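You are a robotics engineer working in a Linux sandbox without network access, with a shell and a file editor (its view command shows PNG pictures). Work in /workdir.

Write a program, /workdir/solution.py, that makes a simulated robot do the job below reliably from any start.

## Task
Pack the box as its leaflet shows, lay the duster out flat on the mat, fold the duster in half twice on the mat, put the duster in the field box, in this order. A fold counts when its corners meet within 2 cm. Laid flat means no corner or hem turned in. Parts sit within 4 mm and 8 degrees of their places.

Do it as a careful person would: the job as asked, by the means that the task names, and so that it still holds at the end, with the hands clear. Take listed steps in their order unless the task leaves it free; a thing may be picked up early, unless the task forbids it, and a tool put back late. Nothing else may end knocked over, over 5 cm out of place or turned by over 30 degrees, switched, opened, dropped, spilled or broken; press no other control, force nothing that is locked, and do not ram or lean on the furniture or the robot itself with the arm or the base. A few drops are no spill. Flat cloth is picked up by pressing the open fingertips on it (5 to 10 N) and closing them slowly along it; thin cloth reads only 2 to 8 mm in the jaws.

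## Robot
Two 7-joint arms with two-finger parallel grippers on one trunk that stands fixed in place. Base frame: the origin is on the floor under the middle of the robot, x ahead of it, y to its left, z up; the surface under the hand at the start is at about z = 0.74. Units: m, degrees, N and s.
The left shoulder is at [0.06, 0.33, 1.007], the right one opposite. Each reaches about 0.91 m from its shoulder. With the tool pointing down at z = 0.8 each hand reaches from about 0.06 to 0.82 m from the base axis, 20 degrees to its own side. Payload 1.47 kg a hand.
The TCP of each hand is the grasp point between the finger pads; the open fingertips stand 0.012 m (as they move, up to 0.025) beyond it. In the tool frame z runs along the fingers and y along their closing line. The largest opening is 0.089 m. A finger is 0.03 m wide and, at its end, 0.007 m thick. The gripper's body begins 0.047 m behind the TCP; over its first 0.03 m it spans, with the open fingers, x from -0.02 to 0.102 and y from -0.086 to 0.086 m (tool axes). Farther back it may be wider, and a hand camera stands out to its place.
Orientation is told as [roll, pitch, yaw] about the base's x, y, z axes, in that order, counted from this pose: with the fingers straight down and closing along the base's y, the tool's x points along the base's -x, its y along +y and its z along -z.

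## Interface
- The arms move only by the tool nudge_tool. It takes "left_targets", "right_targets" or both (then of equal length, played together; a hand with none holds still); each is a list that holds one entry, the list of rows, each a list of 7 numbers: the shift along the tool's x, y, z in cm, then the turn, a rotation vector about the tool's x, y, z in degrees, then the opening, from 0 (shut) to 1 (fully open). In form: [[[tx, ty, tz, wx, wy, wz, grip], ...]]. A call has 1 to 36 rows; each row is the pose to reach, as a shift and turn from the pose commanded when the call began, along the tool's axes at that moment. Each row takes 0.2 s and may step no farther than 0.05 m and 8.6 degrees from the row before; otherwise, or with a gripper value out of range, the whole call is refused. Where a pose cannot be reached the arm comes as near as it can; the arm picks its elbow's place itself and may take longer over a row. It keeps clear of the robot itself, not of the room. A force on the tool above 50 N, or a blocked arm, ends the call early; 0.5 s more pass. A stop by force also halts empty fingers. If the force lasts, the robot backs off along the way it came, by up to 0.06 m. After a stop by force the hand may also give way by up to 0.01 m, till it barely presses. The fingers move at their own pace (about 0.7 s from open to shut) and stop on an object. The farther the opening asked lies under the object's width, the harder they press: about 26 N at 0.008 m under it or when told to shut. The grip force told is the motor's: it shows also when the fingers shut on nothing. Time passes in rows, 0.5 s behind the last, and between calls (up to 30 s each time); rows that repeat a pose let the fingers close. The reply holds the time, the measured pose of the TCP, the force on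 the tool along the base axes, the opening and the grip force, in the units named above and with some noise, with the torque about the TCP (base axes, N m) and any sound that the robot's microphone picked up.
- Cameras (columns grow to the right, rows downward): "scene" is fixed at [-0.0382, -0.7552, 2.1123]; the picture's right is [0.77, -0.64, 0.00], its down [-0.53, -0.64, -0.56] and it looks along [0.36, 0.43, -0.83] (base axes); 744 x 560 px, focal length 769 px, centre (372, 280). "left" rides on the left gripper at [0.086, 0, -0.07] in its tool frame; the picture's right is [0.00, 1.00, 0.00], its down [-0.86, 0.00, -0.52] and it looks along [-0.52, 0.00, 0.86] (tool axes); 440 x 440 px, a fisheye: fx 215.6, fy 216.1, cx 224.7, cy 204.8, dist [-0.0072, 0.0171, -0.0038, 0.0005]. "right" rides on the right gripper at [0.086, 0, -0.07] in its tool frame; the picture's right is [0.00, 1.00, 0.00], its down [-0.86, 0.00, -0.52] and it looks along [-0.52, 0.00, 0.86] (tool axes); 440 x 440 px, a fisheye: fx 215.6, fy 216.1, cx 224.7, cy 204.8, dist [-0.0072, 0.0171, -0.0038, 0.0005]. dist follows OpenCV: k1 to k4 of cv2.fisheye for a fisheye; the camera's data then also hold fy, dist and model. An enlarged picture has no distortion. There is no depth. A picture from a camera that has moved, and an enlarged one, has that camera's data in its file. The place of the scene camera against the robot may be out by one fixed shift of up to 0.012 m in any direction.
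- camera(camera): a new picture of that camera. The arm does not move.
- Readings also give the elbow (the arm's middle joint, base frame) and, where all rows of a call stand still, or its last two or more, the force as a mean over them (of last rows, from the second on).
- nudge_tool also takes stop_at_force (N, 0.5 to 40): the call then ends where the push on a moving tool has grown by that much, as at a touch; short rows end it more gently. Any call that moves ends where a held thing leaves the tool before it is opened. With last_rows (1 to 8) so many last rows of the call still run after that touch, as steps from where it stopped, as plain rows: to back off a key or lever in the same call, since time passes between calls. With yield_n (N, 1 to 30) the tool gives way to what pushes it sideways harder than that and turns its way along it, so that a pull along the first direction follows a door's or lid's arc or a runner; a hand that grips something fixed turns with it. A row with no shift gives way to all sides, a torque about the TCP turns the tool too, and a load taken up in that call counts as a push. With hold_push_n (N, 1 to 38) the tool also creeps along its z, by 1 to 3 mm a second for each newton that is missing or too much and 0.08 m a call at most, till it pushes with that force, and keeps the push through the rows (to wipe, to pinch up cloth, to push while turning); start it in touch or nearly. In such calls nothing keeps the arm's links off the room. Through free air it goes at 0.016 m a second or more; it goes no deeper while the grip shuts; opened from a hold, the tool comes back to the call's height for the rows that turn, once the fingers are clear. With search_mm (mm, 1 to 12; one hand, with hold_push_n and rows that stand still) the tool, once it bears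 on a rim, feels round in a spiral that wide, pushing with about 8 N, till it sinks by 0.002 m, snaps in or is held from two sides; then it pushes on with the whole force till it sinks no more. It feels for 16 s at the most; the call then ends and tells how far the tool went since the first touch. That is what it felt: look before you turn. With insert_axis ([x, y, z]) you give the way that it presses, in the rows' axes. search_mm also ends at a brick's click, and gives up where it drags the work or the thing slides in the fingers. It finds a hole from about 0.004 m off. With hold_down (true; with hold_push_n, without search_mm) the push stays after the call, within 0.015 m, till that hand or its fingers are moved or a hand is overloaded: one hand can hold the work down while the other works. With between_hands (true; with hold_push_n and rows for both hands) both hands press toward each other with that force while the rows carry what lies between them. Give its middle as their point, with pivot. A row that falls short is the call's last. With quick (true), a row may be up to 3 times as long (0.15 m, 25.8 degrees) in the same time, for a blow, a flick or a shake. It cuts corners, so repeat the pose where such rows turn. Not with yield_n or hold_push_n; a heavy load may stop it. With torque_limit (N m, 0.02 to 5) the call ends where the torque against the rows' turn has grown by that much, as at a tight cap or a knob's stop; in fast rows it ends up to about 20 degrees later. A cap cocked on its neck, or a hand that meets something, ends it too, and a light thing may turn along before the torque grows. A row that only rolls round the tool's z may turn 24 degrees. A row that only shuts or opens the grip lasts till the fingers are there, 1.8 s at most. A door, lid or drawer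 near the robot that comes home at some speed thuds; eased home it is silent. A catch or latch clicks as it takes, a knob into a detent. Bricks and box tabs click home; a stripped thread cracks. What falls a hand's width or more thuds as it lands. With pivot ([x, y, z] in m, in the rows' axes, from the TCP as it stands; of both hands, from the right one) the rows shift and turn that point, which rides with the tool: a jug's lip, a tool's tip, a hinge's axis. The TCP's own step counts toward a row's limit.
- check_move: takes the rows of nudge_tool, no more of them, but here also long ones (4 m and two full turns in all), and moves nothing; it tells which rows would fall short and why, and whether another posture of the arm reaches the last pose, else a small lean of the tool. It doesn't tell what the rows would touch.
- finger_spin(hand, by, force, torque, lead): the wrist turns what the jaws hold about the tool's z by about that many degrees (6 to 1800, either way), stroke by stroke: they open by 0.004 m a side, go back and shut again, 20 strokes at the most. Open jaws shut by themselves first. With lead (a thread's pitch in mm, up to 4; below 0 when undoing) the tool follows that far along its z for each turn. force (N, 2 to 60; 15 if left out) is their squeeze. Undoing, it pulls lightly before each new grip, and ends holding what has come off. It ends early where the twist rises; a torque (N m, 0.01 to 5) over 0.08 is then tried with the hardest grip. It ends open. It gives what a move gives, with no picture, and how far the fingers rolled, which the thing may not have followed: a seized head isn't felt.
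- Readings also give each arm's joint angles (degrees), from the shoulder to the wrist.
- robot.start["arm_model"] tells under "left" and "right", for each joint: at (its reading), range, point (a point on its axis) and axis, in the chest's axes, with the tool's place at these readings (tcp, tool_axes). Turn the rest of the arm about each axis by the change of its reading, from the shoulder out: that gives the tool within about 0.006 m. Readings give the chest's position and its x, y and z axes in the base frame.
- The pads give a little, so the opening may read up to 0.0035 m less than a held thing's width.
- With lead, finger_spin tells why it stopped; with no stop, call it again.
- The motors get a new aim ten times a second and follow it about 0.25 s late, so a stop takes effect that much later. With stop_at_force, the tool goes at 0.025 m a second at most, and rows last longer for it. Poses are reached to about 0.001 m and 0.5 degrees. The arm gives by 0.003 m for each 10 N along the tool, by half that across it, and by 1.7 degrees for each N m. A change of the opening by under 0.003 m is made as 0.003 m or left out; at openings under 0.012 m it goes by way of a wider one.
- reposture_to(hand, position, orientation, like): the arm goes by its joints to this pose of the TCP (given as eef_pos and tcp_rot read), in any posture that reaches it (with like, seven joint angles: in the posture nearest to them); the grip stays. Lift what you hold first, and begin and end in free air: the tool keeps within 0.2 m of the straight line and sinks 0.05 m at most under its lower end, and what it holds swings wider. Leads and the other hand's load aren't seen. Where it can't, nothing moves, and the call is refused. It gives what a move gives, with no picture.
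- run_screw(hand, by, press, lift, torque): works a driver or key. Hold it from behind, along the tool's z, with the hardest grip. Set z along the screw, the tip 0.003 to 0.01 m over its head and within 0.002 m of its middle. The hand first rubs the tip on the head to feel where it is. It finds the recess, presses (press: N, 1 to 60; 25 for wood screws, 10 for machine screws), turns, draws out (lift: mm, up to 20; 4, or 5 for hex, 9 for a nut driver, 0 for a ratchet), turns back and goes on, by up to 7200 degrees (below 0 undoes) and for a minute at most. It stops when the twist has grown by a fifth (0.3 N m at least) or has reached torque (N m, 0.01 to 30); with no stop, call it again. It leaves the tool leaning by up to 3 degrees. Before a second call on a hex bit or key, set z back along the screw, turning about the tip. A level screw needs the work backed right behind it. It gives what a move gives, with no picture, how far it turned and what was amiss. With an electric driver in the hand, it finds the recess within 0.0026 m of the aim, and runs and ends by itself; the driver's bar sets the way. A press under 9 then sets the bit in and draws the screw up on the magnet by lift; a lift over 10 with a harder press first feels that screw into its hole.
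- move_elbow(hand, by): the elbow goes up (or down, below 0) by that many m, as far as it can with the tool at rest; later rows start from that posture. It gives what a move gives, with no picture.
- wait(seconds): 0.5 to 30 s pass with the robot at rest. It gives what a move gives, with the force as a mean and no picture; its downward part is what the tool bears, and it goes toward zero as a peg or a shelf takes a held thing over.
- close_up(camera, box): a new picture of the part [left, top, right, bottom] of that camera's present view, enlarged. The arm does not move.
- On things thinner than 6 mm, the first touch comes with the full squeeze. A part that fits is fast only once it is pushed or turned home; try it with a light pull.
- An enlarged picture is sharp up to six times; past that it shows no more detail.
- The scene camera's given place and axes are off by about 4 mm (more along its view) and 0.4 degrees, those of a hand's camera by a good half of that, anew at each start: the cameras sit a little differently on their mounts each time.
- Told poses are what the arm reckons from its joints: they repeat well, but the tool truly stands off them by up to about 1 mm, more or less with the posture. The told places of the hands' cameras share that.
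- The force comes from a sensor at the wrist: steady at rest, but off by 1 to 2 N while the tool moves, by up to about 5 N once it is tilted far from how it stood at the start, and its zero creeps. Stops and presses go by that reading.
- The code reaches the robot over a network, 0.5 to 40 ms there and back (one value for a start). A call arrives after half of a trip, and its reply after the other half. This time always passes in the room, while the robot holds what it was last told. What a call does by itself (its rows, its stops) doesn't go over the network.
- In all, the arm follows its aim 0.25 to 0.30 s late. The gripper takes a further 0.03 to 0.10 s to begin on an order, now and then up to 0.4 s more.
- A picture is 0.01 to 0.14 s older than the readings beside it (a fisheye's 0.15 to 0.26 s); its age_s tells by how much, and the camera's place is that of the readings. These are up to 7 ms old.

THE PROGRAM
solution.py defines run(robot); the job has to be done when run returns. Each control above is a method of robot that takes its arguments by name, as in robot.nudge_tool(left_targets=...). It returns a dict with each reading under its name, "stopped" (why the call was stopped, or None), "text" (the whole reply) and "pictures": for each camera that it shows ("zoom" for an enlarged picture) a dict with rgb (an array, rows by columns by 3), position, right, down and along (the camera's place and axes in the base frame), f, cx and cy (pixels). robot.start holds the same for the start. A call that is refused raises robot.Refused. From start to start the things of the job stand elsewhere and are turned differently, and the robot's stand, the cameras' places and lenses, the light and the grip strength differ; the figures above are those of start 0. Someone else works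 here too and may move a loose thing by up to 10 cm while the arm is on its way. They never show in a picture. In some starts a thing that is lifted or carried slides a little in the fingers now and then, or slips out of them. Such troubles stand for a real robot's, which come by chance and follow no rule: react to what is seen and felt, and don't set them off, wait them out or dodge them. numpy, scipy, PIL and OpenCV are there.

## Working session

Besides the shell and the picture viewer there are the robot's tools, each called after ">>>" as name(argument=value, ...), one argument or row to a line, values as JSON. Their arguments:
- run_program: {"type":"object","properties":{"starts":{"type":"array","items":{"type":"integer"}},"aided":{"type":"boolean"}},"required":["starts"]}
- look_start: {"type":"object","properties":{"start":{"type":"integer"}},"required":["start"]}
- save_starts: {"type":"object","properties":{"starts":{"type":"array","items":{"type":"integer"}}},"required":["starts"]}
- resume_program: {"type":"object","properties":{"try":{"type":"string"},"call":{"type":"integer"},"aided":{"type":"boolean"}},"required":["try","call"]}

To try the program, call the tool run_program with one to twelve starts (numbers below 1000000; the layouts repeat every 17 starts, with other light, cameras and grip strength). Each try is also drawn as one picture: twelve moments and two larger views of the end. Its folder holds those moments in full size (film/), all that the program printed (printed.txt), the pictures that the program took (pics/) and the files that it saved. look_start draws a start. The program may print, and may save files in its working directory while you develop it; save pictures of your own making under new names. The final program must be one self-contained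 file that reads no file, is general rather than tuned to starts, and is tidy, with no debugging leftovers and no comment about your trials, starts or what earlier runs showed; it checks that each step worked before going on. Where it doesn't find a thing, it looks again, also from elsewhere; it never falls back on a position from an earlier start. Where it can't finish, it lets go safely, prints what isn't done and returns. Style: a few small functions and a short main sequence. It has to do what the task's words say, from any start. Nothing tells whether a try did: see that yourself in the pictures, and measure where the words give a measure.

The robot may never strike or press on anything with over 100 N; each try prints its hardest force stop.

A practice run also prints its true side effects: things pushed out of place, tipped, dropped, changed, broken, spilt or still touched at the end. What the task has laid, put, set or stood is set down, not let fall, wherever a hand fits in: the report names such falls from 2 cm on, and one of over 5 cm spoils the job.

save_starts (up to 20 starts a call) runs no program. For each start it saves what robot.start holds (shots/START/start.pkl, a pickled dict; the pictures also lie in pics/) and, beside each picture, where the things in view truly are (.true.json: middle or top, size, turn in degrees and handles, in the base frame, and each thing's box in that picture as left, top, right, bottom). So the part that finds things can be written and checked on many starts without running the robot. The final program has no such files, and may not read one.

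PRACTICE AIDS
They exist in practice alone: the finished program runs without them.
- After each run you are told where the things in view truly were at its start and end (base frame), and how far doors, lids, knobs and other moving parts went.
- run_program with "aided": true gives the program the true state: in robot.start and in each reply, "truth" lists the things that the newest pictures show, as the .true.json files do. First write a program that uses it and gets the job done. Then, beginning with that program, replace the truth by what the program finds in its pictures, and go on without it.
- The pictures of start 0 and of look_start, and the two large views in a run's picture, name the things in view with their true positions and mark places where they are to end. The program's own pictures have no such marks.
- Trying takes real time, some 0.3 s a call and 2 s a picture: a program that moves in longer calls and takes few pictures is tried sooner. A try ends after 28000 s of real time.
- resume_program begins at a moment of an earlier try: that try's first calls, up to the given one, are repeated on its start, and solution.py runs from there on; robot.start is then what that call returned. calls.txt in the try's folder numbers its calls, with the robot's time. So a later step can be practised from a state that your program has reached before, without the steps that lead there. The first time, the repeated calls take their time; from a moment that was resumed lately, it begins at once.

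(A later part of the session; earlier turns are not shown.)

```bash
cd /workdir; wc -l dev/*.py | tail -40; cat dev/cloth.py
```

```text
    43 dev/x.py
    52 dev/x1.py
   112 dev/x10.py
   103 dev/x11.py
    24 dev/x12.py
    33 dev/x13.py
    48 dev/x14.py
    36 dev/x15.py
    40 dev/x16.py
    38 dev/x17.py
    42 dev/x18.py
    38 dev/x19.py
    31 dev/x2.py
    41 dev/x20.py
    39 dev/x21.py
    42 dev/x22.py
    10 dev/x23.py
    26 dev/x24.py
    39 dev/x25.py
    40 dev/x26.py
    37 dev/x27.py
     9 dev/x28.py
    21 dev/x29.py
    53 dev/x3.py
    27 dev/x30.py
    22 dev/x31.py
    33 dev/x32.py
    46 dev/x33.py
    12 dev/x34.py
    39 dev/x35.py
    54 dev/x36.py
    43 dev/x37.py
    15 dev/x38.py
    52 dev/x4.py
    70 dev/x5.py
    45 dev/x6.py
    62 dev/x7.py
    67 dev/x8.py
    78 dev/x9.py
 11894 total


# ---------------------------------------------------------------- handling the duster

PLEAT = 0.0017                      # the least that the jaws read with a pleat between them


class OutOfReach(Trouble):
    """The duster lies where the hands cannot work on it."""


class Nip:
    """A pinch that shuts on a point, along a heading. If it pushes, the finger ahead stands still and the other does the way."""

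    def __init__(self, point, heading, yaw, opening=0.5, push=False, leans=(0, 0)):
        self.point, self.heading, self.opening, self.push, self.leans = point, heading, opening, push, leans
        self.yaw = yaw + wrap(heading + 90 - yaw, 180)

    def at(self, shut):
        lean = np.interp(shut, np.linspace(0, 1, len(self.leans)), self.leans)
        opening = self.opening * (1 - shut)
        back = self.push * opening * FULL_OPEN / 2 + (LOW - TABLE) * np.radians(lean)
        return pose([*(self.point - back * unit(self.heading)), LOW + 0.003 - retreat(opening)], self.yaw, lean * unit(self.heading), opening)


def tip_nip(tip, heading, yaw, depth=0.037, opening=0.5, leans=(0, 0)):
    """Pushes a tip of the cloth up against the finger that stands `depth` behind it."""
    return Nip(tip + depth * unit(heading), heading, yaw, opening, True, leans)


def aim(point, yaw, lean):
    """The pose that puts the shut fingertips at a point."""
    return pose(point - orient(yaw, lean)[:, 2] * (LOW - TABLE), yaw, lean)


def shifted(q, heading, by, up=0.0):
    return q + [*(by * unit(heading)), up, 0, 0, 0, 0]


def apart(a, b):
    """Whether the two hands have room at these poses."""
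    way = unit(bearing(b - a))
    return (hull(b) @ way).min() - (hull(a) @ way).max() > 0.005 or dist(a[:3], b[:3]) > 0.22


class Strip:
    """The folded duster as seen from two opposite sides, in whose mean the camera's errors cancel."""

    def __init__(self, views, size):
        a, b = (view.fit(size, free=True) for view in views)
        self.along = wrap(a.angle + wrap(b.angle - a.angle, 180) / 2, 180)
        self.rect = Rect(*(a.centre + b.centre) / 2, self.along, *(a.size + b.size) / 2)
        self.views = list(zip(views, (a, b)))
        self.rims = [(view.rim - rect.centre) @ self.rect.axes.T for view, rect in self.views]
        self.stray = min(abs(rect.outside(view.rim)).max() for view, rect in self.views)

    def setback(self, end=1):
        """How far the top layer falls short at the loose corners of one end: of the open long side, and of that end."""
        u, v = self.rect.axes * [[end], [1]]
        corners = [(view, max(rect.corners(), key=lambda c: c @ (u - v))) for view, rect in self.views]
        return np.max([[view.setback(c, -u, v), view.setback(c, v, -u)] for view, c in corners], 0)

    def middle(self, side, beyond):
        """The point this far beyond the middle of the right (0) or the left (1) long side."""
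        rim, sign, half = np.vstack(self.rims), 2 * side - 1, self.rect.size / 2
        ends = [rim[(end * rim[:, 0] > 0.8 * half[0]) & (abs(rim[:, 1]) < half[1] - 0.02)] for end in (-1, 1)]
        u = np.mean([np.polyval(np.polyfit(end[:, 1], end[:, 0], 1), sign * half[1]) for end in ends])
        v = np.median(rim[(abs(rim[:, 0] - u) < 0.03) & (sign * rim[:, 1] > 0), 1])
        return self.rect.centre + [u, v + sign * beyond] @ self.rect.axes


class Duster:
    def __init__(self, arms, mat):
        self.arms, self.mat = arms, np.asarray(mat)
        self.y = max(0.03, mat[1] - 0.025)
        self.plan = Plan(self.mat + [0.03, 0], (0.33, 0.36), TABLE + 0.004)
        self.allowed = self.plan.points[..., 1] > mat[1] - 0.312

    # ---- looking

    def parked(self, hand):
        return pose([0.55, self.mat[1] + 0.32, 1.02] if hand == 'left' else [0.42, self.mat[1] - 0.38, 1.02], 180, grip=1)

    def viewpoint(self, hand, centre, height, yaw=None):
        yaw = 180 + 90 * SIDE[hand] if yaw is None else yaw
        return reaching(hand, [*(centre - 0.04 * unit(yaw)), height], yaw, 1)

    def look(self, hand, centre, half):
        pic = self.arms.zoom(hand, square(centre, half))
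        if max(half) < 0.26 and half[0] == half[1]: keep('measure', pic, self.arms)  # debug
        return Outline(pic, self.plan, self.allowed)

    def survey(self, centre=None, half=(0.29, 0.31), height=1.12, yaw=None):
        centre = self.mat + [0.02, 0] if centre is None else centre
        self.arms.aim_camera({'left': self.viewpoint('left', centre, height, yaw), 'right': self.parked('right')})
        return self.look('left', centre, half)

    def measure(self, centre, size):
        """The duster's rectangle, as the mean of two opposite views in which the camera's errors cancel, and how far its outline strays."""
        half = [np.hypot(*size) / 2 + 0.02] * 2
        turns = (90, 270) if self.arms.now('left')[3] < 180 else (270, 90)
        views = [self.survey(centre, half, 0.9 + size[0] / 2, yaw) for yaw in turns]
        strip = Strip(views, size)
        show('measure', draw(views[1], rect=strip.rect)[100:600, 100:640])  # debug
        note('MEASURE', strip.rect.centre, strip.rect.size, round(strip.along, 1), 'stray', round(strip.stray, 4))  # debug
        return strip

    def hang_length(self, holder):
        arms = self.arms
        top = arms.pos(holder) + (LOW - TABLE) * arms.axes(holder)[:, 2]
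        pic = arms.picture(OTHER[holder])
        across = unit(bearing(top - pic['position']) + 90)
        u, z = np.meshgrid(np.arange(-0.13, 0.13, 0.002), np.arange(top[2], TABLE - 0.06, -0.002))
        points = np.dstack([top[0] + u * across[0], top[1] + u * across[1], z])
        mask = largest(sample(pic, points, yellowness(pic['rgb'])) > 0.13)
        return max(0.22, top[2] - z[mask].min(initial=top[2]))

    # ---- pinching, carrying and letting go

    def in_reach(self, hand, q):
        """Whether the hand can work in this pose, clear of its own shoulder and of what stands round the mat."""
        body = hull(q) - self.mat
        by_the_parts = body[:, 0].min() < 0.04 and body[:, 0].max() > -0.05
        # Close to its shoulder an arm swings its elbow out, the left one toward the wall beside the mat.
        closest = max(0.21, 0.275 - 0.5 * self.mat[1]) if hand == 'left' else 0.21
        return (q[0] > 0.215 and abs(q[1] - self.mat[1]) < 0.29 and body[:, 0].max() < 0.285
                and not (by_the_parts and body[:, 1].min() < -0.325)
                and dist(q[:2], SHOULDER[hand][:2]) > closest and wrist_span(hand, [*q[:2], 0.86]) < 0.645)

    def carry(self, ways, holders, **options):
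        arrived = self.arms.move(ways, **options)
        if any(self.arms.width(h) < 0.0008 for h in holders):
            raise Trouble('the duster slipped')
        if not arrived and 'stop_at_force' not in options:
            raise Trouble('a hand was stopped on its way')

    def lift_off(self, hands):
        self.arms.move({h: [self.arms.now(h) + 0.09 * UP] for h in hands})

    def touch(self, poses, force):
        if not all(self.in_reach(h, q) and apart(q, poses.get(OTHER[h], self.arms.now(OTHER[h]))) for h, q in poses.items()):
            raise OutOfReach('the place is out of reach')
        self.carry({h: [q + 0.09 * UP] for h, q in poses.items()}, (), quick=True)
        for hand in poses:
            self.arms.lift_elbow(hand, 0.055)
        self.carry({h: [q + 0.02 * UP, q] for h, q in poses.items()}, ())
        self.arms.send({h: [q] * 4 for h, q in poses.items()}, hold_push_n=force)

    def rub(self, nips, stages, force):
        """Works the fingers along the cloth under a light press."""
        sunk = {h: self.arms.pos(h)[2] - nip.at(round(stages[0]))[2] for h, nip in nips.items()}
        self.arms.send({h: [nip.at(t) + [*(0.0006 * (i % 2) * (not nip.push) * unit(nip.yaw)), sunk[h], 0, 0, 0, 0] for i, t in enumerate(stages)]
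                        for h, nip in nips.items()}, hold_push_n=force)

    def pinch(self, nips, force=6):
        """Pinches the cloth; tells which hands came up empty."""
        self.touch({h: nip.at(0) for h, nip in nips.items()}, force)
        self.rub(nips, np.r_[np.linspace(0.1, 1, 10), 1], force)
        note('widths', {h: self.arms.width(h) for h in nips})  # debug
        return [h for h in nips if self.arms.width(h) < PLEAT]

    def unpinch(self, nips):
        """Lets go by the reverse of the pinch, which draws the pleat flat again."""
        self.arms.send({h: [nip.at(1)] * 4 for h, nip in nips.items()}, hold_push_n=5)
        self.rub(nips, np.linspace(0.85, 0, 8), 5)
        self.lift_off(nips)

    def take(self, hands, find):
        """Pinches the tips that find(hand) names as (point, inward heading, yaw), trying deeper after a miss."""
        for depth, opening, force in ((0.037, 0.5, 6), (0.042, 0.55, 10), (0.055, 0.5, 8)):
            hands = self.pinch({h: tip_nip(*find(h), depth, opening) for h in hands}, force)
            if not hands:
                return
            self.arms.move({h: [self.arms.now(h) + 0.03 * UP] for h in hands})
        raise Trouble('the pinch does not take')

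    def release(self, hands, gap=0.17):
        arms = self.arms
        arms.move({h: [arms.but(h, grip=arms.width(h) / FULL_OPEN + gap)] for h in hands})
        arms.move({h: [arms.now(h) + 0.09 * UP] for h in hands}, step=0.03)

    def plough(self, outward, hover):
        """Lets go of corners: opens outward under a light press, then strokes the pleat out just above the cloth."""
        arms = self.arms
        arms.send({h: [arms.now(h) - 0.004 * UP] * 4 for h in outward}, hold_push_n=3)
        arms.send({h: [arms.now(h) + [*(unit(b) * t * FULL_OPEN / 2), -retreat(t), 0, 0, 0, t] for t in (0.1, 0.17, 0.25, 0.32, 0.4, 0.4)]
                   for h, b in outward.items()}, hold_push_n=3)
        strokes = {h: arms.now(h) + hover * UP for h in outward}
        for h, q in strokes.items():
            ends = (q + [*(d * unit(outward[h])), 0, 0, 0, 0, 0] for d in (0.055, 0.045, 0.035, 0.025, 0.015))
            strokes[h] = [q, next((end for end in ends if self.in_reach(h, end)), q)]
        arms.move(strokes, step=0.007)
        self.lift_off(outward)

    def let_go(self):
        """Parks the empty hands, and sets down on the mat whatever the others still hold."""
        arms = self.arms
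        full = [h for h in HANDS if arms.grip[h] < 0.05 and arms.width(h) > 0.0008]
        for h in HANDS * 2:
            arms.lift_elbow(h)
            if h not in full and dist(arms.pos(h), self.parked(h)[:3]) > 0.02:
                q = arms.but(h, grip=max(0.25, arms.grip[h]))
                q = shifted(q, bearing(q - arms.now(OTHER[h])), 0.04 * (not apart(q, arms.now(OTHER[h]))), 0.015)
                arms.move({h: [q, np.r_[max(q[0], 0.3), q[1], max(q[2], 0.95), q[3:]], self.parked(h)]})
        if full:
            middle = np.mean([arms.pos(h) for h in full], 0)
            above = {h: arms.now(h) + max(0, 0.95 - middle[2]) * UP for h in full}
            arms.move({h: [q, q + [0.46 - middle[0], self.y - middle[1], min(0, 1.1 - middle[2]), 0, 0, 0, 0]] for h, q in above.items()})
            arms.move({h: [arms.but(h, [*arms.pos(h)[:2], LOW + 0.02], lean=(0, 0))] for h in full})
            self.release(full)

    def pair(self, legs, width, yaws):
        """Ways for both hands, `width` apart, through legs of (middle, height, bearing of their line)."""
        return {h: [reaching(h, [*(middle + SIDE[h] * width / 2 * unit(line)), LOW + height], yaws[h]) for middle, height, line in legs]
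                for h in HANDS}

    def hoist(self, middle, height, line, yaws):
        """Lifts the cloth as it lies between the hands, and carries it to hang at this place; returns their distance."""
        left, right = (self.arms.now(h) for h in HANDS)
        width, was = dist(left[:2], right[:2]) + 0.003, line + wrap(bearing(left - right) - line)
        first = np.clip((left + right)[:2] / 2, [0.33, self.y - 0.1], [0.58, self.y + 0.1])
        ways = {h: [] for h in HANDS}
        for t in np.linspace(0, 1, 2 + int(abs(line - was) / 12)):
            turned = {h: q[3] + (yaws[h] - q[3]) * t for h, q in zip(HANDS, (left, right))}
            for h, way in self.pair([(first + (middle - first) * t, height, was + (line - was) * t)], width, turned).items():
                ways[h] += way
        self.carry(ways, HANDS, step=0.035)
        return width

    def stretch(self, middle, height, span, yaws):
        """Hangs the cloth from both hands and pulls it taut from about this span; returns the true span."""
        place = [(middle, height, 90)]
        self.carry(self.pair(place, span - 0.03, yaws), HANDS, step=0.04)
        self.carry(self.pair(place, span + 0.07, yaws), HANDS, step=0.003, stop_at_force=2.0)
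        note('stretched', round(span, 3), round(dist(self.arms.pos('left'), self.arms.pos('right')), 3))  # debug
        return dist(self.arms.pos('left')[:2], self.arms.pos('right')[:2]) - 0.006

    def lay(self, start, end, hang, width, yaws, line=90):
        """Lowers the hanging cloth while drawing it out on the mat."""
        way = unit(bearing(end - start))
        self.carry(self.pair([(start, hang + 0.005, line), (start + 0.06 * way, hang - 0.025, line),
                              (end - 0.035 * way, 0.02, line), (end, 0.005, line)], width, yaws), HANDS, step=0.025)

    def runway(self, hang):
        """The near and the far end of the hands' way when they lay out cloth that hangs this long."""
        return np.array([np.interp(hang, (0.29, 0.38), (0.31, 0.245)), self.y]), np.array([0.65, self.y])

    # ---- laying out flat

    def grab(self, outline, middle):
        """Takes the duster with one hand, by a tip or in its middle."""
        spots = [(p + 0.025 * unit(heading), angle * 0.001 - dist(p, outline.centre) + 5 * max(0, p[0] - 0.64))
                 for p, heading, angle in outline.tips(widest=170)] + [(outline.centre, -1 if middle else 1)]
        choices = [(cost + 0.2 * wrist_span(h, [*p, 0.87]), h, Nip(p, 0, 180 + 20 * SIDE[h], 0.6)) for p, cost in spots for h in HANDS]
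        choices = [c for c in choices if self.in_reach(c[1], c[2].at(0))]
        if not choices:
            raise Trouble('the duster lies out of reach')
        _, hand, nip = min(choices, key=lambda c: c[0])
< truncated lines 300-384 >
...corners of a side and draws it out again."""
        self.take(HANDS, tips.get)
        yaws = {h: self.arms.now(h)[3] + turns[h] for h in HANDS}
        start, end = np.array(self.runway(hang)[::way]) + [(way < 0) * np.interp(hang, (0.29, 0.38), (0.02, 0.04)), 0]
        self.lay(start, end, hang, self.hoist(start, hang + 0.03, 90, yaws), yaws)
        self.plough({h: SIDE[h] * (90 - 45 * way) for h in HANDS}, 0.002)

    def sweep(self, strokes):
        """Sets the shut fingers down and sweeps one of them out; strokes are {hand: (pose, way)}."""
        arms = self.arms
        for hand in set(HANDS) - set(strokes):
            arms.move({hand: [self.parked(hand)]}, quick=True)
        self.touch({h: q for h, (q, _) in strokes.items()}, 4)
        arms.send({h: [arms.now(h) + [*(way * t), -retreat(t), 0, 0, 0, t] for t in np.r_[np.linspace(0.15, 1, 13), 1]]
                   for h, (_, way) in strokes.items()}, hold_push_n=4)
        self.lift_off(strokes)

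    def iron(self, outline, rect):
        """Sweeps out over the untidy corners, two at a time where the hands have room."""
        for inward in ((135, 45) if rect.centre[0] > 0.46 else (45, 135)):
            strokes, worst = {}, 0
            for h in HANDS:
                u = unit(wrap(rect.angle, 90) - SIDE[h] * inward)
                corner = min(rect.corners(), key=lambda c: c @ u)
                gap = dist(corner, outline.nearest(corner))
                depth, worst = np.clip(2 * gap + 0.03, 0.075, 0.14), max(worst, gap)
                for yaw in (180 + 20 * SIDE[h], 180 + 110 * SIDE[h], 180 - 70 * SIDE[h]):
                    start, end = (Nip(corner + d * u, bearing(u), yaw).at(1) for d in (depth, 0.03))
                    if self.in_reach(h, start) and self.in_reach(h, end) and wrist_turn(h, end, end[3]) < 155:
                        strokes.setdefault(h, (start, u * (0.03 - depth)))
            if worst > 0.006 or outline.area < 0.985 * DUSTER.prod():
                together = len(strokes) == 2 and apart(*(q for q, _ in strokes.values()))
                for group in [strokes] if together else [{h: stroke} for h, stroke in strokes.items()]:
                    self.sweep(group)

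    def lay_flat(self, last=None):
        """Works on the duster until it shows its whole outline; returns its rectangle."""
        redraws, bias = 0, 0
        for attempt in range(14):
            try:
                outline = self.survey()
                share = outline.area / DUSTER.prod()
                rect = outline.fit(DUSTER, free=share > 0.96)
                gap, stray = outline.corner_gaps(rect).max(), abs(rect.outside(outline.rim)).max()
                report(self, outline, rect, str(last))  # debug
                allowed = (0.011 if last == 'ironed' else 0.008) + 0.005 * (attempt > 5 and share > 1)
                flat = last != 'misplaced' and share > 0.975 and stray < allowed + 0.002 and gap < allowed
                # With the wrong face up, a limp corner would end under the folded duster, where it cannot be smoothed out.
                bias += np.clip(outline.bias(rect), -0.012, 0.012) * (share > 0.97)
                wrong_face = bias < -0.007 and attempt < 10
                flip = wrong_face or redraws % 3 == 2
                hold = min(self.holds(outline, flip), key=lambda c: c[0], default=None)
                if flat and not (wrong_face and hold):
                    return rect
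                if self.arms.state['time_s'] > CAP: break  # debug
                was, last = last, 'failed'
                if share > 0.93 and not flat and was not in ('ironed', 'misplaced'):
                    last = 'ironed'
                    self.iron(outline, rect)
                elif hold and share > (0.5 if was == 'unfurled' and hold[0] < 0.04 else 0.6) and was != 'failed':
                    redraws += 1
                    note('HOLD', round(hold[0], 3), hold[2:])  # debug
                    show('hold', draw(outline, [t[0] for t in hold[1].values()])[40:640, 60:660])  # debug
                    self.redraw(*hold[1:])
                    last, bias = 'redrawn', np.clip(-bias, -0.012, 0.012) if flip else bias
                else:
                    bias = 0
                    self.unfurl(self.grab(outline, attempt % 4 == 3))
                    last = 'unfurled'
            except Trouble as trouble:
                note('TROUBLE', trouble)  # debug
                self.let_go()
        raise Trouble('the duster does not lie flat')

    # ---- folding

    def check_fold(self, centre, limit):
        """Measures the folded duster. Where its layers lie askew, its outline strays or outgrows the limit."""
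        strip = self.measure(centre, limit - 0.005)
        strip.limit = limit
        meet(self.arms, 'fold', strip.rect)  # debug
        note('SETBACK', strip.setback(), 'spare', (limit - strip.rect.size).round(4) * 1000)  # debug
        if strip.stray > 0.008 or (abs(strip.rect.size - limit + 0.008) > 0.008 + LAX).any():
            raise Trouble('the edges of the fold do not meet')
        return strip

    def first_fold(self, rect):
        """Lifts the duster by both ends of its long middle line and lays the hanging halves down together."""
        for force in (6, 10, 14):
            flat = self.measure(rect.centre, DUSTER)
            rect = flat.rect
            line = 55 + wrap(rect.angle - 55, 180)
            ends = {h: rect.centre + SIDE[h] * (rect.size[0] / 2 - 0.014) * unit(line) for h in HANDS}
            nips = {h: Nip(ends[h], line + 90, line + 180) for h in HANDS}
            if not self.in_reach('left', nips['left'].at(0)):
                nips['left'] = Nip(ends['left'], line + 90, line)
            trace(self.arms, 'flat', line, ends)  # debug
            if not self.pinch(nips, force):
                break
            self.unpinch(nips)
        else:
            raise Trouble('the pinch does not take')
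        trace(self.arms, 'pinch1', line, ends)  # debug
        centre, way = np.array([0.457, max(0.02, self.mat[1] - 0.1)]), unit(102)
        yaws = {h: nip.yaw - line + 12 for h, nip in nips.items()}
        width = self.hoist(centre - 0.145 * way, 0.16, 12, yaws)
        trace(self.arms, 'hang1', 12)  # debug
        # The edges are dragged as soon as they touch the mat, so that a curled corner cannot roll under.
        legs = (-0.145, 0.14), (-0.135, 0.128), (-0.065, 0.118), (-0.01, 0.085), (0.04, 0.025), (0.06, 0.005)
        self.carry(self.pair([(centre + v * way, z, 12) for v, z in legs], width, yaws), HANDS, step=0.025)
        self.release(HANDS)
        return self.check_fold(centre, rect.size * [1, 0.5] + [0.012, 0.0028])

    def pinch_strip(self, strip, hover, force):
        """Pinches the middle of the crease and, pushing the upper layer's edge aside, that of the lower layer at the open side."""
        arms = self.arms
        nips = {h: Nip(strip.middle(side, beyond) + lead * unit(strip.along), strip.along, strip.along + 180 + 90 * SIDE[h])
                for h, side, beyond, lead in (('left', 1, -0.045, 0.0035), ('right', 0, 0.004, 0.003))}
        trace(arms, 'strip', strip.along, {h: nip.point for h, nip in nips.items()})  # debug
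        left, right = (nips[h].at(0) for h in HANDS)
        beside = shifted(right, strip.along - 90, 0.025)
        self.carry({'left': [left + 0.09 * UP], 'right': [beside + 0.09 * UP]}, (), quick=True)
        self.carry({'left': [left + 0.02 * UP], 'right': [beside + 0.02 * UP, beside]}, ())
        arms.send({'right': [beside] * 5}, hold_push_n=2.5)
        rise = (arms.pos('right')[2] - beside[2] + hover) * UP
        note('TOUCH', arms.pos('right')[2], arms.force('right'))  # debug
        arms.send({'right': [beside + 0.008 * UP]})
        arms.move({'right': [beside + rise, right + rise]}, step=0.005)
        arms.move({'left': [left]})
        arms.send({'left': [left] * 4, 'right': [arms.now('right')] * 4}, hold_push_n=force)
        self.rub(nips, np.r_[np.linspace(0.1, 1, 10), 1], force)
        trace(arms, 'pinch2', strip.along, {h: nip.point for h, nip in nips.items()})  # debug
        note('widths', {h: self.arms.width(h) for h in nips})  # debug
        return nips

    def second_fold(self, strip):
        """Lifts the strip by its middle and lays the hanging halves down together."""
        for hover, force in ((0.003, 7), (0.004, 10), (0.003, 10)):
            nips = self.pinch_strip(strip, hover, force)
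            if all(self.arms.width(h) > PLEAT for h in HANDS):
                break
            self.unpinch(nips)
            strip = self.check_fold(strip.rect.centre, strip.limit)
        else:
            raise Trouble('the pinch does not take')
        arms, along, across = self.arms, unit(strip.along), unit(strip.along + 90)
        spots = {'left': nips['left'].point, 'right': nips['right'].point - 0.005 * across}

        def way(hand, legs, tip=0):
            return [aim(np.r_[spots[hand] + u * along, TABLE + z], nips[hand].yaw, lean * along + tip * across) for u, z, lean in legs]
        top = (0.19, 0.22, 0)
        self.carry({h: way(h, [(0, 0.09, 0), (0.01, 0.22, 0), top]) for h in HANDS}, HANDS, step=0.028)
        trace(self.arms, 'lifted', strip.along)  # debug
        # The upper layer's edge catches in the right jaws and hangs too high; tipping them draws it out.
        for tip in (22, 30):
            self.carry({'right': way('right', [top] * 3, tip) + way('right', [top])}, HANDS)
        trace(self.arms, 'hang2', strip.along)  # debug
        note('widths', {h: self.arms.width(h) for h in nips})  # debug
        legs = (0.17, 0.205, 10), (0.095, 0.16, 25), (0.025, 0.1, 30), (-0.055, 0.025, 25), (-0.09, 0.018, 22)
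        self.carry({h: way(h, legs) for h in HANDS}, HANDS, step=0.025)
        trace(self.arms, 'down', strip.along)  # debug
        arms.move({h: [arms.but(h, grip=0.25)] for h in HANDS})
        arms.move({h: [shifted(arms.now(h), strip.along, -0.02, 0.03), shifted(arms.now(h), strip.along, 0, 0.11) * [1, 1, 1, 1, 0, 0, 1]] for h in HANDS}, step=0.02)
        return self.check_fold(strip.rect.centre + 0.01 * along, strip.rect.size * [0.5, 1] + [0.008, 0.006])

    def smooth(self, packet, force):
        """Holds the folded duster down by its first crease and strokes the top layer's slack out to the open side."""
        arms, rect = self.arms, packet.rect
        spot = lambda v: [*(rect.at(0.72, 0) + v * rect.axes[1]), LOW + 0.008]
        poses = {'left': pose(spot(rect.size[1] / 2 + 0.003), packet.along + 270), 'right': pose(spot(-0.03), packet.along + 90)}
        self.touch(poses, 3)
        arms.send({'left': [arms.now('left')] * 4}, hold_push_n=10, hold_down=True)
        q = arms.now('right')
        arms.send({'right': [shifted(q, packet.along - 85, t) for t in np.linspace(0.004, 0.04, 9)]}, hold_push_n=force)
        self.lift_off(HANDS)

    def fold(self, rect):
        """Folds the flat duster twice and makes sure that its corners meet."""
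        packet = self.second_fold(self.first_fold(rect))
        for force in (3, 5):
            if packet.setback()[0] > 0.0095:
                self.smooth(packet, force)
                packet = self.check_fold(packet.rect.centre, packet.limit)
        if np.hypot(*packet.setback()) > 0.014:
            raise Trouble('the corners of the fold do not meet')
        return packet

    # ---- stowing

    def seen_in(self, bay):
        """The points, 2 mm apart, at which the duster shows in and around the box's bay."""
        self.arms.aim_camera({'right': self.viewpoint('right', bay.centre + [0.02, 0.03], 1.06)})
        pic, plan = self.arms.zoom('right', square(bay.centre, (0.14, 0.17))), Plan(bay.centre, (0.13, 0.16), TABLE + 0.018, 0.002)
        show('box', pic['rgb'])  # debug
        yellow = sample(pic, plan.points, yellowness(pic['rgb']))
        return plan.points[largest(ndimage.binary_opening(yellow > max(0.185, 0.83 * np.percentile(yellow, 90))))][:, :2]

    def pick_packet(self, packet):
        """Lifts the folded duster by its crease, with one finger on the mat behind it."""
        arms = self.arms

        def all_layers():
            """The outer layer alone reads thin, or thick if it has bunched up."""
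            return 0.0023 < arms.width('right') < 0.0092
        for depth in (0.031, 0.037, 0.034):
            rect = packet.rect
            arms.move({'left': [self.parked('left')]}, quick=True)
            nip = Nip(rect.at(-1, 0) + depth * rect.axes[0], packet.along, 90, (depth + 0.014) / FULL_OPEN, True, (6, 8, 12, 20))
            self.pinch({'right': nip}, 8)
            if all_layers():
                break
            self.unpinch({'right': nip})
            packet = self.check_fold(rect.centre, packet.limit)
        top = rect.centre + 0.05 * rect.axes[0]
        if arms.grip['right'] == 0:
            legs = (nip.point + 0.01 * rect.axes[0], 0.06), (top, 0.21), (top, 0.25)
            self.carry({'right': [pose([*p, LOW + z], nip.yaw) for p, z in legs]}, ['right'], step=0.028)
        note('widths', arms.width('right'))  # debug
        trace(arms, 'carried', packet.along)  # debug
        if not all_layers():
            raise Trouble('the pinch does not hold all layers')

    def stow(self, packet, bay):
        """Draws the folded duster into the box and makes sure that it lies there as it was folded."""
        arms, way = self.arms, bay.axes[1]
        self.pick_packet(packet)
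        legs = (0.25, 0.22, 0), (0.12, 0.21, 0), (0.03, 0.175, 0), (-0.03, 0.12, 5), (-0.085, 0.02, 10)
        self.carry({'right': [pose([*(bay.at(-0.05, 0) + y * way), LOW + z], 180 + bay.angle, (lean, 0)) for y, z, lean in legs]}, ['right'], step=0.025)
        self.release(['right'])
        arms.move({'right': [arms.now('right') + 0.08 * UP]})
        seen = self.seen_in(bay)
        share = len(seen) * 0.002 ** 2 / DUSTER.prod()
        note('INBOX', round(share, 3), len(seen) and round(bay.outside(seen).max(), 4))  # debug
        meet(arms, 'stowed')  # debug
        if not 0.21 < share < 0.31 or bay.outside(seen).max() > 0.01:
            raise Trouble('the duster does not lie folded in the box')

    def fetch(self, bay):
        """Takes the duster back to the mat if it lies in the box."""
        seen = self.seen_in(bay)
        seen = seen[(bay.outside(seen) < -0.035) & (seen[:, 0] < bay.centre[0] + 0.012)]
        if len(seen) > 200:
            arms, nip = self.arms, Nip(seen[np.argmin(np.linalg.norm(seen - seen.mean(0), axis=1))], bay.angle, 90)
            self.carry({'right': [nip.at(0) + 0.2 * UP, nip.at(0) + 0.06 * UP]}, ())
            arms.move({'right': [nip.at(0)]}, stop_at_force=3)
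            arms.send({'right': [arms.now('right')] * 4}, hold_push_n=8)
            self.rub({'right': nip}, np.r_[np.linspace(0.1, 1, 10), 1], 8)
            self.carry({'right': [pose([*nip.point, 1], nip.yaw), reaching('right', [0.38, bay.centre[1] + 0.15, 1.2], nip.yaw)]}, ['right'], step=0.03)
        self.let_go()
```

```bash
cd /workdir; cat dev/main.py; cat dev/mk.sh; cat dev/guard.py; cat dev/debug.py; cat dev/x37.py
```

```text
# ---------------------------------------------------------------- the job

PATIENCE = 2400                     # seconds after which the duster is not begun anew


def fold_and_stow(duster, packer, undone):
    """Lays the duster out, folds it and puts it in the box, beginning anew where a step goes wrong."""
    steps, last = undone[:], None
    while True:
        try:
            undone[:], bay = steps, None
            rect = duster.lay_flat(last)
            undone.pop(0)
            packet = duster.fold(rect)
            packer.locate_box()
            packet = duster.check_fold(packet.rect.centre, packet.limit)
            undone.pop(0)
            duster.stow(packet, bay := packer.bay())
            undone.pop(0)
            return
        except Trouble as trouble:
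            note('TROUBLE', trouble)  # debug
            if duster.arms.state['time_s'] > CAP: raise  # debug
            if duster.arms.state['time_s'] > PATIENCE:
                raise
            last = 'misplaced' if isinstance(trouble, OutOfReach) else None
            duster.let_go()
            if bay:
                duster.fetch(bay)


def run(robot):
    undone = ['packing the box', 'laying the duster flat', 'folding it twice', 'putting it in the box']
    arms, duster = Arms(robot), None
    try:
        mat = locate_mat(arms)
        duster, packer = Duster(arms, mat), Packer(arms, mat)
        arms.move({'left': [duster.parked('left')]}, quick=True)
        packer.pack()
        undone.pop(0)
        note('PACKED', arms.state['time_s'])  # debug
        fold_and_stow(duster, packer, undone)
    except Trouble as trouble:
        print(f"Stopped, as {trouble}. Not done: {', '.join(undone)}.")
        if duster:
            duster.let_go()
cd /workdir; cat dev/core.py dev/debug.py dev/see.py dev/fit.py dev/models.py dev/pack.py dev/cloth.py dev/$1 dev/guard.py > solution.py; python3 -m py_compile solution.py


_run = run
def run(robot):
    try:
        _run(robot)
    except Exception:
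        import traceback
        note(traceback.format_exc())
        print('EXC', traceback.format_exc().strip().split('\n')[-1][:100])
import time as _time
np.set_printoptions(precision=3, suppress=True, linewidth=250)
_T0 = _time.time()
_LOG = open('log.txt', 'w')
def _things(r):
    t = r.get('truth')
    return [] if t is None else t['things'] if isinstance(t, dict) else t
def _find(r, name):
    return [t for t in _things(r) if t['name'] == name]
_n = [0]
def note(*w):
    if w[0] == 'sent':
        r = w[1]
        extra = [l[:150] for l in r['text'].split('\n') if not l.startswith(('time_s', 'left_', 'right_', 'chest', 'left joints allow', 'right joints allow', 'stops so far'))]
        s = f"  [{_time.time()-_T0:.0f}s sim {r['time_s']}] {w[2]} rows " + ' | '.join(f"{h[0]} {r[h+'_eef_pos']} {r[h+'_tcp_rot']} F {r[h+'_force']} w {r[h+'_gripper_width']} e {np.round(r[h+'_elbow'],2).tolist()} q7 {r[h+'_joint angles'][6]:.0f}" for h in HANDS) + (f'\n  NOTE {extra}' if extra else '')
    elif w[0] == 'picture':
        d = _find(w[1], 'duster')
        s = "  picture" + (f" TRUTH {d[0]['own_corners']} open {d[0]['lies_open']} top {d[0]['top_z']}" if d else '')
    else:
        s = ' '.join(str(v) for v in w)
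    _LOG.write(s + '\n'); _LOG.flush()
def show(name, im):
    _n[0] += 1
    cv2.imwrite(f'dbg{_n[0]:02d}_{name}.png', im[..., ::-1] if im.ndim == 3 else im)
def resumed(robot):
    if 'left' not in (robot.start.get('pictures') or {}):
        pics = {c: robot.camera(camera=c)['pictures'][c] for c in (*HANDS, 'scene')}
        robot.start['pictures'] = pics
def jaws(arms, h, name, r=0.045):
    A = arms.axes(h); p = arms.pos(h)
    pts = [p + A @ [0, b * r, 0.015 + c * r] for b in (-1, 1) for c in (-1, 1)]
    cam = lens(arms, h); uv = project(cam, np.array([p + A @ [0, 0, 0.015]]))[0]; k = int(r / 0.12 * 216)
    reply = arms.robot.close_up(camera=h, box=[int(np.clip(v, 0, 440)) for v in (uv[0] - k, uv[1] - k, uv[0] + k, uv[1] + k)])
    note('picture', reply)
    show(name + h[0], reply['pictures']['zoom']['rgb'])
def spot(arms, h, p, name, r=0.05):
    pic = arms.zoom(h, [[p[0] + a * r, p[1] + b * r, TABLE] for a in (-1, 1) for b in (-1, 1)])
    show(name + h[0], pic['rgb'])
def draw(o, marks=(), rect=None):
    im = o.image.copy()
    px = lambda p: tuple(int(v) for v in ((np.asarray(p[:2]) - o.plan.origin) / o.plan.res)[::-1])
    for p in marks:
        cv2.circle(im, px(p), 7, (255, 0, 0), 2)
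    if rect is not None:
        for p in rect.corners():
            cv2.circle(im, px(p), 2, (0, 0, 255), -1)
    return im[::-1, ::-1]
def variant(robot, n, salt=0):
    return int(abs(np.asarray(robot.start['pictures']['scene']['position']).sum()) * 1e4 // (1 + 6 * salt)) % n
def layout(robot):
    T = {0: [0.694, 0.086], 1: [0.592, 0.066], 2: [0.619, 0.193], 3: [0.666, 0.005], 4: [0.688, 0.021], 5: [0.691, 0.079], 6: [0.652, 0.01], 7: [0.58, 0.056], 8: [0.673, 0.103], 9: [0.575, 0.004], 10: [0.607, 0.083], 11: [0.612, 0.044], 13: [0.625, 0.031], 14: [0.607, 0.072], 15: [0.614, 0.017], 16: [0.622, 0.074]}
    c = _find(robot.start, 'duster')[0]['centre'][:2]
    return min(T, key=lambda k: dist(T[k], c))
def truth_of(arms):
    return _find(arms.robot.close_up(camera='left', box=[0, 0, 440, 440]), 'duster') or _find(arms.robot.close_up(camera='right', box=[0, 0, 440, 440]), 'duster')
def report(d, o, rect, name):
    C = sorted(rect.corners(), key=lambda c: (c[0] < rect.centre[0], c[1] < rect.centre[1]))
    show(name, draw(o, rect=rect)[40:640, 60:660])
    T = truth_of(d.arms)
    note('REPORT', name, round(d.arms.state['time_s']), 's share', round(o.area / DUSTER.prod(), 3), 'off', round(1000 * abs(rect.outside(o.rim)).max()), 'bias', round(1000 * o.bias(rect)), 'gaps', [round(1000 * dist(c, o.nearest(c))) for c in C],
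         *(('true', [round(1000 * min(dist(c, t[:2]) for t in T[0]['own_corners'])) - 6 for c in C], T[0]['lies_open'], T[0]['top_z']) if T else ()))
def meet(arms, name, rect=None):
    T = truth_of(arms)
    if T:
        C = np.array(T[0]['own_corners']); D = np.linalg.norm(C[:, None] - C, axis=2) * 1000
        note('STAGE', name, round(arms.state['time_s']), 's', *(() if rect is None else (rect.size.round(3),)), 'd', sorted(int(v) for v in D[np.triu_indices(4, 1)] if v < 200), 'top', T[0]['top_z'], 'open', T[0]['lies_open'])
        note('corners', name, C.tolist())
        if max(D.ravel()) < 150: trace(arms, name, 90 if rect is None else rect.angle)
def side(arms, name, hands=HANDS, box=(125, 110, 325, 310)):
    ims = []
    for h in hands:
        reply = arms.robot.close_up(camera=h, box=list(box))
        ims.append(reply['pictures']['zoom']['rgb'])
    T = _find(reply, 'duster')
    note('SIDE', name, {h: arms.width(h) for h in HANDS}, T and T[0]['own_corners'])
    show(name, np.hstack(ims))
import pickle as _pickle
_KEPT = []
_LAST = [[]]
_note0 = note
def note(*w):
    if w[0] == 'picture':
        _LAST[0] = _things(w[1])
    _note0(*w)
def keep(name, pic, arms):
    _KEPT.append(dict(name=name, pic={k: v for k, v in pic.items() if not (isinstance(v, np.ndarray) and v.ndim == 2)}, pos=arms.pos('right'), axes=arms.axes('right'), width=arms.width('right'), things=_LAST[0], time=arms.state['time_s']))
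    _pickle.dump(_KEPT, open('data.pkl', 'wb'))
def truth_near(kind, place):
    T = [t for t in _LAST[0] if t['name'] == kind.name]
    if not T:
        return None
    c = put(place, [0, 0, kind.size[2] / 2])
    t = min(T, key=lambda t: dist(t['centre'], c))
    return 'true-est', np.round((t['centre'] - c) * 1000, 1).tolist(), 'yaw', 0 if kind.round else round(wrap(t['yaw'] - bearing(place[:, 0]), 180 if kind is PACK else 360), 1), 'tilt', t['tilt']
def trace(arms, name, along, points=None):
    T = truth_of(arms)
    if T:
        points = points or {h: arms.pos(h)[:2] for h in HANDS}
        C = np.array(T[0]['own_corners']); A = np.array([unit(along), unit(along + 90)]); o = (points['left'] + points['right']) / 2
        note('TRACE', name, round(along, 1), (np.c_[(C[:, :2] - o) @ A.T, C[:, 2] - TABLE] * 1000).round().astype(int).tolist(), 'hands', [((points[h] - o) @ A.T * 1000).round(1).tolist() for h in HANDS])
def study(d, packet):
    corner = packet.rect.at(1, -1)
    for yaw in (90, 140):
        d.arms.aim_camera({'right': pose([*(corner - 0.0 * unit(yaw + 180)), 0.85], yaw, grip=1), 'left': d.parked('left')})
        keep('corner', d.arms.zoom('right', square(corner, (0.045, 0.045))), d.arms)
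        show('corner', _KEPT[-1]['pic']['rgb'])


CAP = 270
LAX = 0.004
PATIENCE = 2400
VARIANT = [0]
def fold_and_stow(duster, packer, undone):
    """Lays the duster out, folds it and puts it in the box, beginning anew where a step goes wrong."""
    steps, last = undone[:], None
    while True:
        try:
            undone[:], bay = steps, None
            rect = duster.lay_flat(last)
            undone.pop(0)
            packet = duster.fold(rect)
            packer.locate_box()
            packet = duster.check_fold(packet.rect.centre, packet.limit)
            undone.pop(0)
            duster.stow(packet, bay := packer.bay())
            undone.pop(0)
            return
        except Trouble as trouble:
            note('TROUBLE', trouble)  # debug
            if duster.arms.state['time_s'] > CAP: raise  # debug
            if duster.arms.state['time_s'] > PATIENCE:
                raise
            last = 'misplaced' if isinstance(trouble, OutOfReach) else None
            duster.let_go()
            if bay:
                duster.fetch(bay)


def run(robot):
    arms = Arms(robot)
    mat = locate_mat(arms)
    d, packer = Duster(arms, mat), Packer(arms, mat)
    VARIANT[0] = variant(robot, 2)
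    note('VARIANT', VARIANT)
    try:
        fold_and_stow(d, packer, [1, 2, 3])
    except Trouble as t:
        note('TROUBLE', t)
        d.let_go()
```

```bash
cd /workdir; sed -n 296,388p dev/cloth.py
```

```text
        if not tips:
            raise Trouble('no third corner shows')
        tip = max(itertools.product(tips, tips), key=lambda pair: pair[0] is not pair[1] and o.seam(pair[0][0], pair[1][0]))[0]
        note('THIRD', round(dist(tip[0], held), 3), [round(o.seam(a[0], b[0]), 3) for a, b in itertools.permutations(tips, 2)])  # debug
        return tip[0], tip[1], 270

    def unfurl(self, holder):
        """Finds two opposite corners by hanging, then a third, and draws the duster out by the side between them."""
        arms = self.arms
        for enough in (0.475, 0.47, 0.445, 0):
            length = self.trail(holder)
            if length > enough:
                break
            self.carry({holder: [arms.but(holder, [*arms.pos(holder)[:2], LOW + 0.03], lean=(0, 0))]}, HANDS)
            self.release([holder])
            holder = OTHER[holder]
        yaws, (near, far) = dict.fromkeys(HANDS, 180), self.runway(0.29)
        self.lay(far, near, 0.24, self.stretch(far, 0.27, length - 0.06, yaws), yaws)
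        self.release(['right'], 0.45)
        self.take(['right'], lambda _: self.third_corner())
        span = dist(arms.pos('left')[:2], arms.pos('right')[:2])
        hang, yaws = 0.29 if span > 0.3 else 0.38, {'left': 225, 'right': 315}
        width = self.stretch(far, hang + 0.025, span, yaws)
        # Turning the other face down once lets a half that rides on top fall open.
        self.carry(self.pair([(near, 0.07, 90), (near + [0.03, 0], hang + 0.04, 90), (far, hang + 0.025, 90)], width, yaws), HANDS, step=0.04)
        self.lay(far, self.runway(hang)[0], hang, width, yaws)
        self.plough({h: 135 * SIDE[h] for h in HANDS}, 0.002)

    def holds(self, outline, flip):
        """Ways to take the duster by a side, as (flaw, {hand: (tip, heading, yaw)}, the hands' turns, hanging length, way of laying)."""
        for flaw, p, q, length in outline.sides():
            facing = wrap(bearing(q - p) - 90)
            near = abs(facing) > 125
            skew = wrap(facing - 180 * near)
            tips, turns = {}, {}
            for h, tip in zip(HANDS, (p, q) if near else (q, p)):
                heading = skew - SIDE[h] * (45 if near else 135)
                turns[h] = flip * SIDE[h] * (90 if near else -90) - skew
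                ends = [[x, self.y + SIDE[h] * length / 2] for x in (0.27, 0.65)]
                yaws = [y for y in heading + 90 + 180 * np.arange(-2, 4) if self.in_reach(h, tip_nip(tip, heading, y).at(0))]
                strains = {y: max(wrist_turn(h, tip, y), *(wrist_turn(h, e, y + turns[h]) for e in ends)) for y in yaws}
                if strains and min(strains.values()) < 155:
                    tips[h] = (tip, heading, min(strains, key=strains.get))
            if len(tips) == 2 and abs(skew) < 110:
                yield flaw, tips, turns, 0.29 if length > 0.35 else 0.38, -1 if near != flip else 1

    def redraw(self, tips, turns, hang, way):
        """Hangs the duster by the two corners of a side and draws it out again."""
        self.take(HANDS, tips.get)
        yaws = {h: self.arms.now(h)[3] + turns[h] for h in HANDS}
        start, end = np.array(self.runway(hang)[::way]) + [(way < 0) * np.interp(hang, (0.29, 0.38), (0.02, 0.04)), 0]
        self.lay(start, end, hang, self.hoist(start, hang + 0.03, 90, yaws), yaws)
        self.plough({h: SIDE[h] * (90 - 45 * way) for h in HANDS}, 0.002)

    def sweep(self, strokes):
        """Sets the shut fingers down and sweeps one of them out; strokes are {hand: (pose, way)}."""
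        arms = self.arms
        for hand in set(HANDS) - set(strokes):
            arms.move({hand: [self.parked(hand)]}, quick=True)
        self.touch({h: q for h, (q, _) in strokes.items()}, 4)
        arms.send({h: [arms.now(h) + [*(way * t), -retreat(t), 0, 0, 0, t] for t in np.r_[np.linspace(0.15, 1, 13), 1]]
                   for h, (_, way) in strokes.items()}, hold_push_n=4)
        self.lift_off(strokes)

    def iron(self, outline, rect):
        """Sweeps out over the untidy corners, two at a time where the hands have room."""
        for inward in ((135, 45) if rect.centre[0] > 0.46 else (45, 135)):
            strokes, worst = {}, 0
            for h in HANDS:
                u = unit(wrap(rect.angle, 90) - SIDE[h] * inward)
                corner = min(rect.corners(), key=lambda c: c @ u)
                gap = dist(corner, outline.nearest(corner))
                depth, worst = np.clip(2 * gap + 0.03, 0.075, 0.14), max(worst, gap)
                for yaw in (180 + 20 * SIDE[h], 180 + 110 * SIDE[h], 180 - 70 * SIDE[h]):
                    start, end = (Nip(corner + d * u, bearing(u), yaw).at(1) for d in (depth, 0.03))
                    if self.in_reach(h, start) and self.in_reach(h, end) and wrist_turn(h, end, end[3]) < 155:
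                        strokes.setdefault(h, (start, u * (0.03 - depth)))
            if worst > 0.006 or outline.area < 0.985 * DUSTER.prod():
                together = len(strokes) == 2 and apart(*(q for q, _ in strokes.values()))
                for group in [strokes] if together else [{h: stroke} for h, stroke in strokes.items()]:
                    self.sweep(group)

    def lay_flat(self, last=None):
        """Works on the duster until it shows its whole outline; returns its rectangle."""
        redraws, bias = 0, 0
        for attempt in range(14):
            try:
                outline = self.survey()
                share = outline.area / DUSTER.prod()
                rect = outline.fit(DUSTER, free=share > 0.96)
                gap, stray = outline.corner_gaps(rect).max(), abs(rect.outside(outline.rim)).max()
                report(self, outline, rect, str(last))  # debug
                allowed = (0.011 if last == 'ironed' else 0.008) + 0.005 * (attempt > 5 and share > 1)
```

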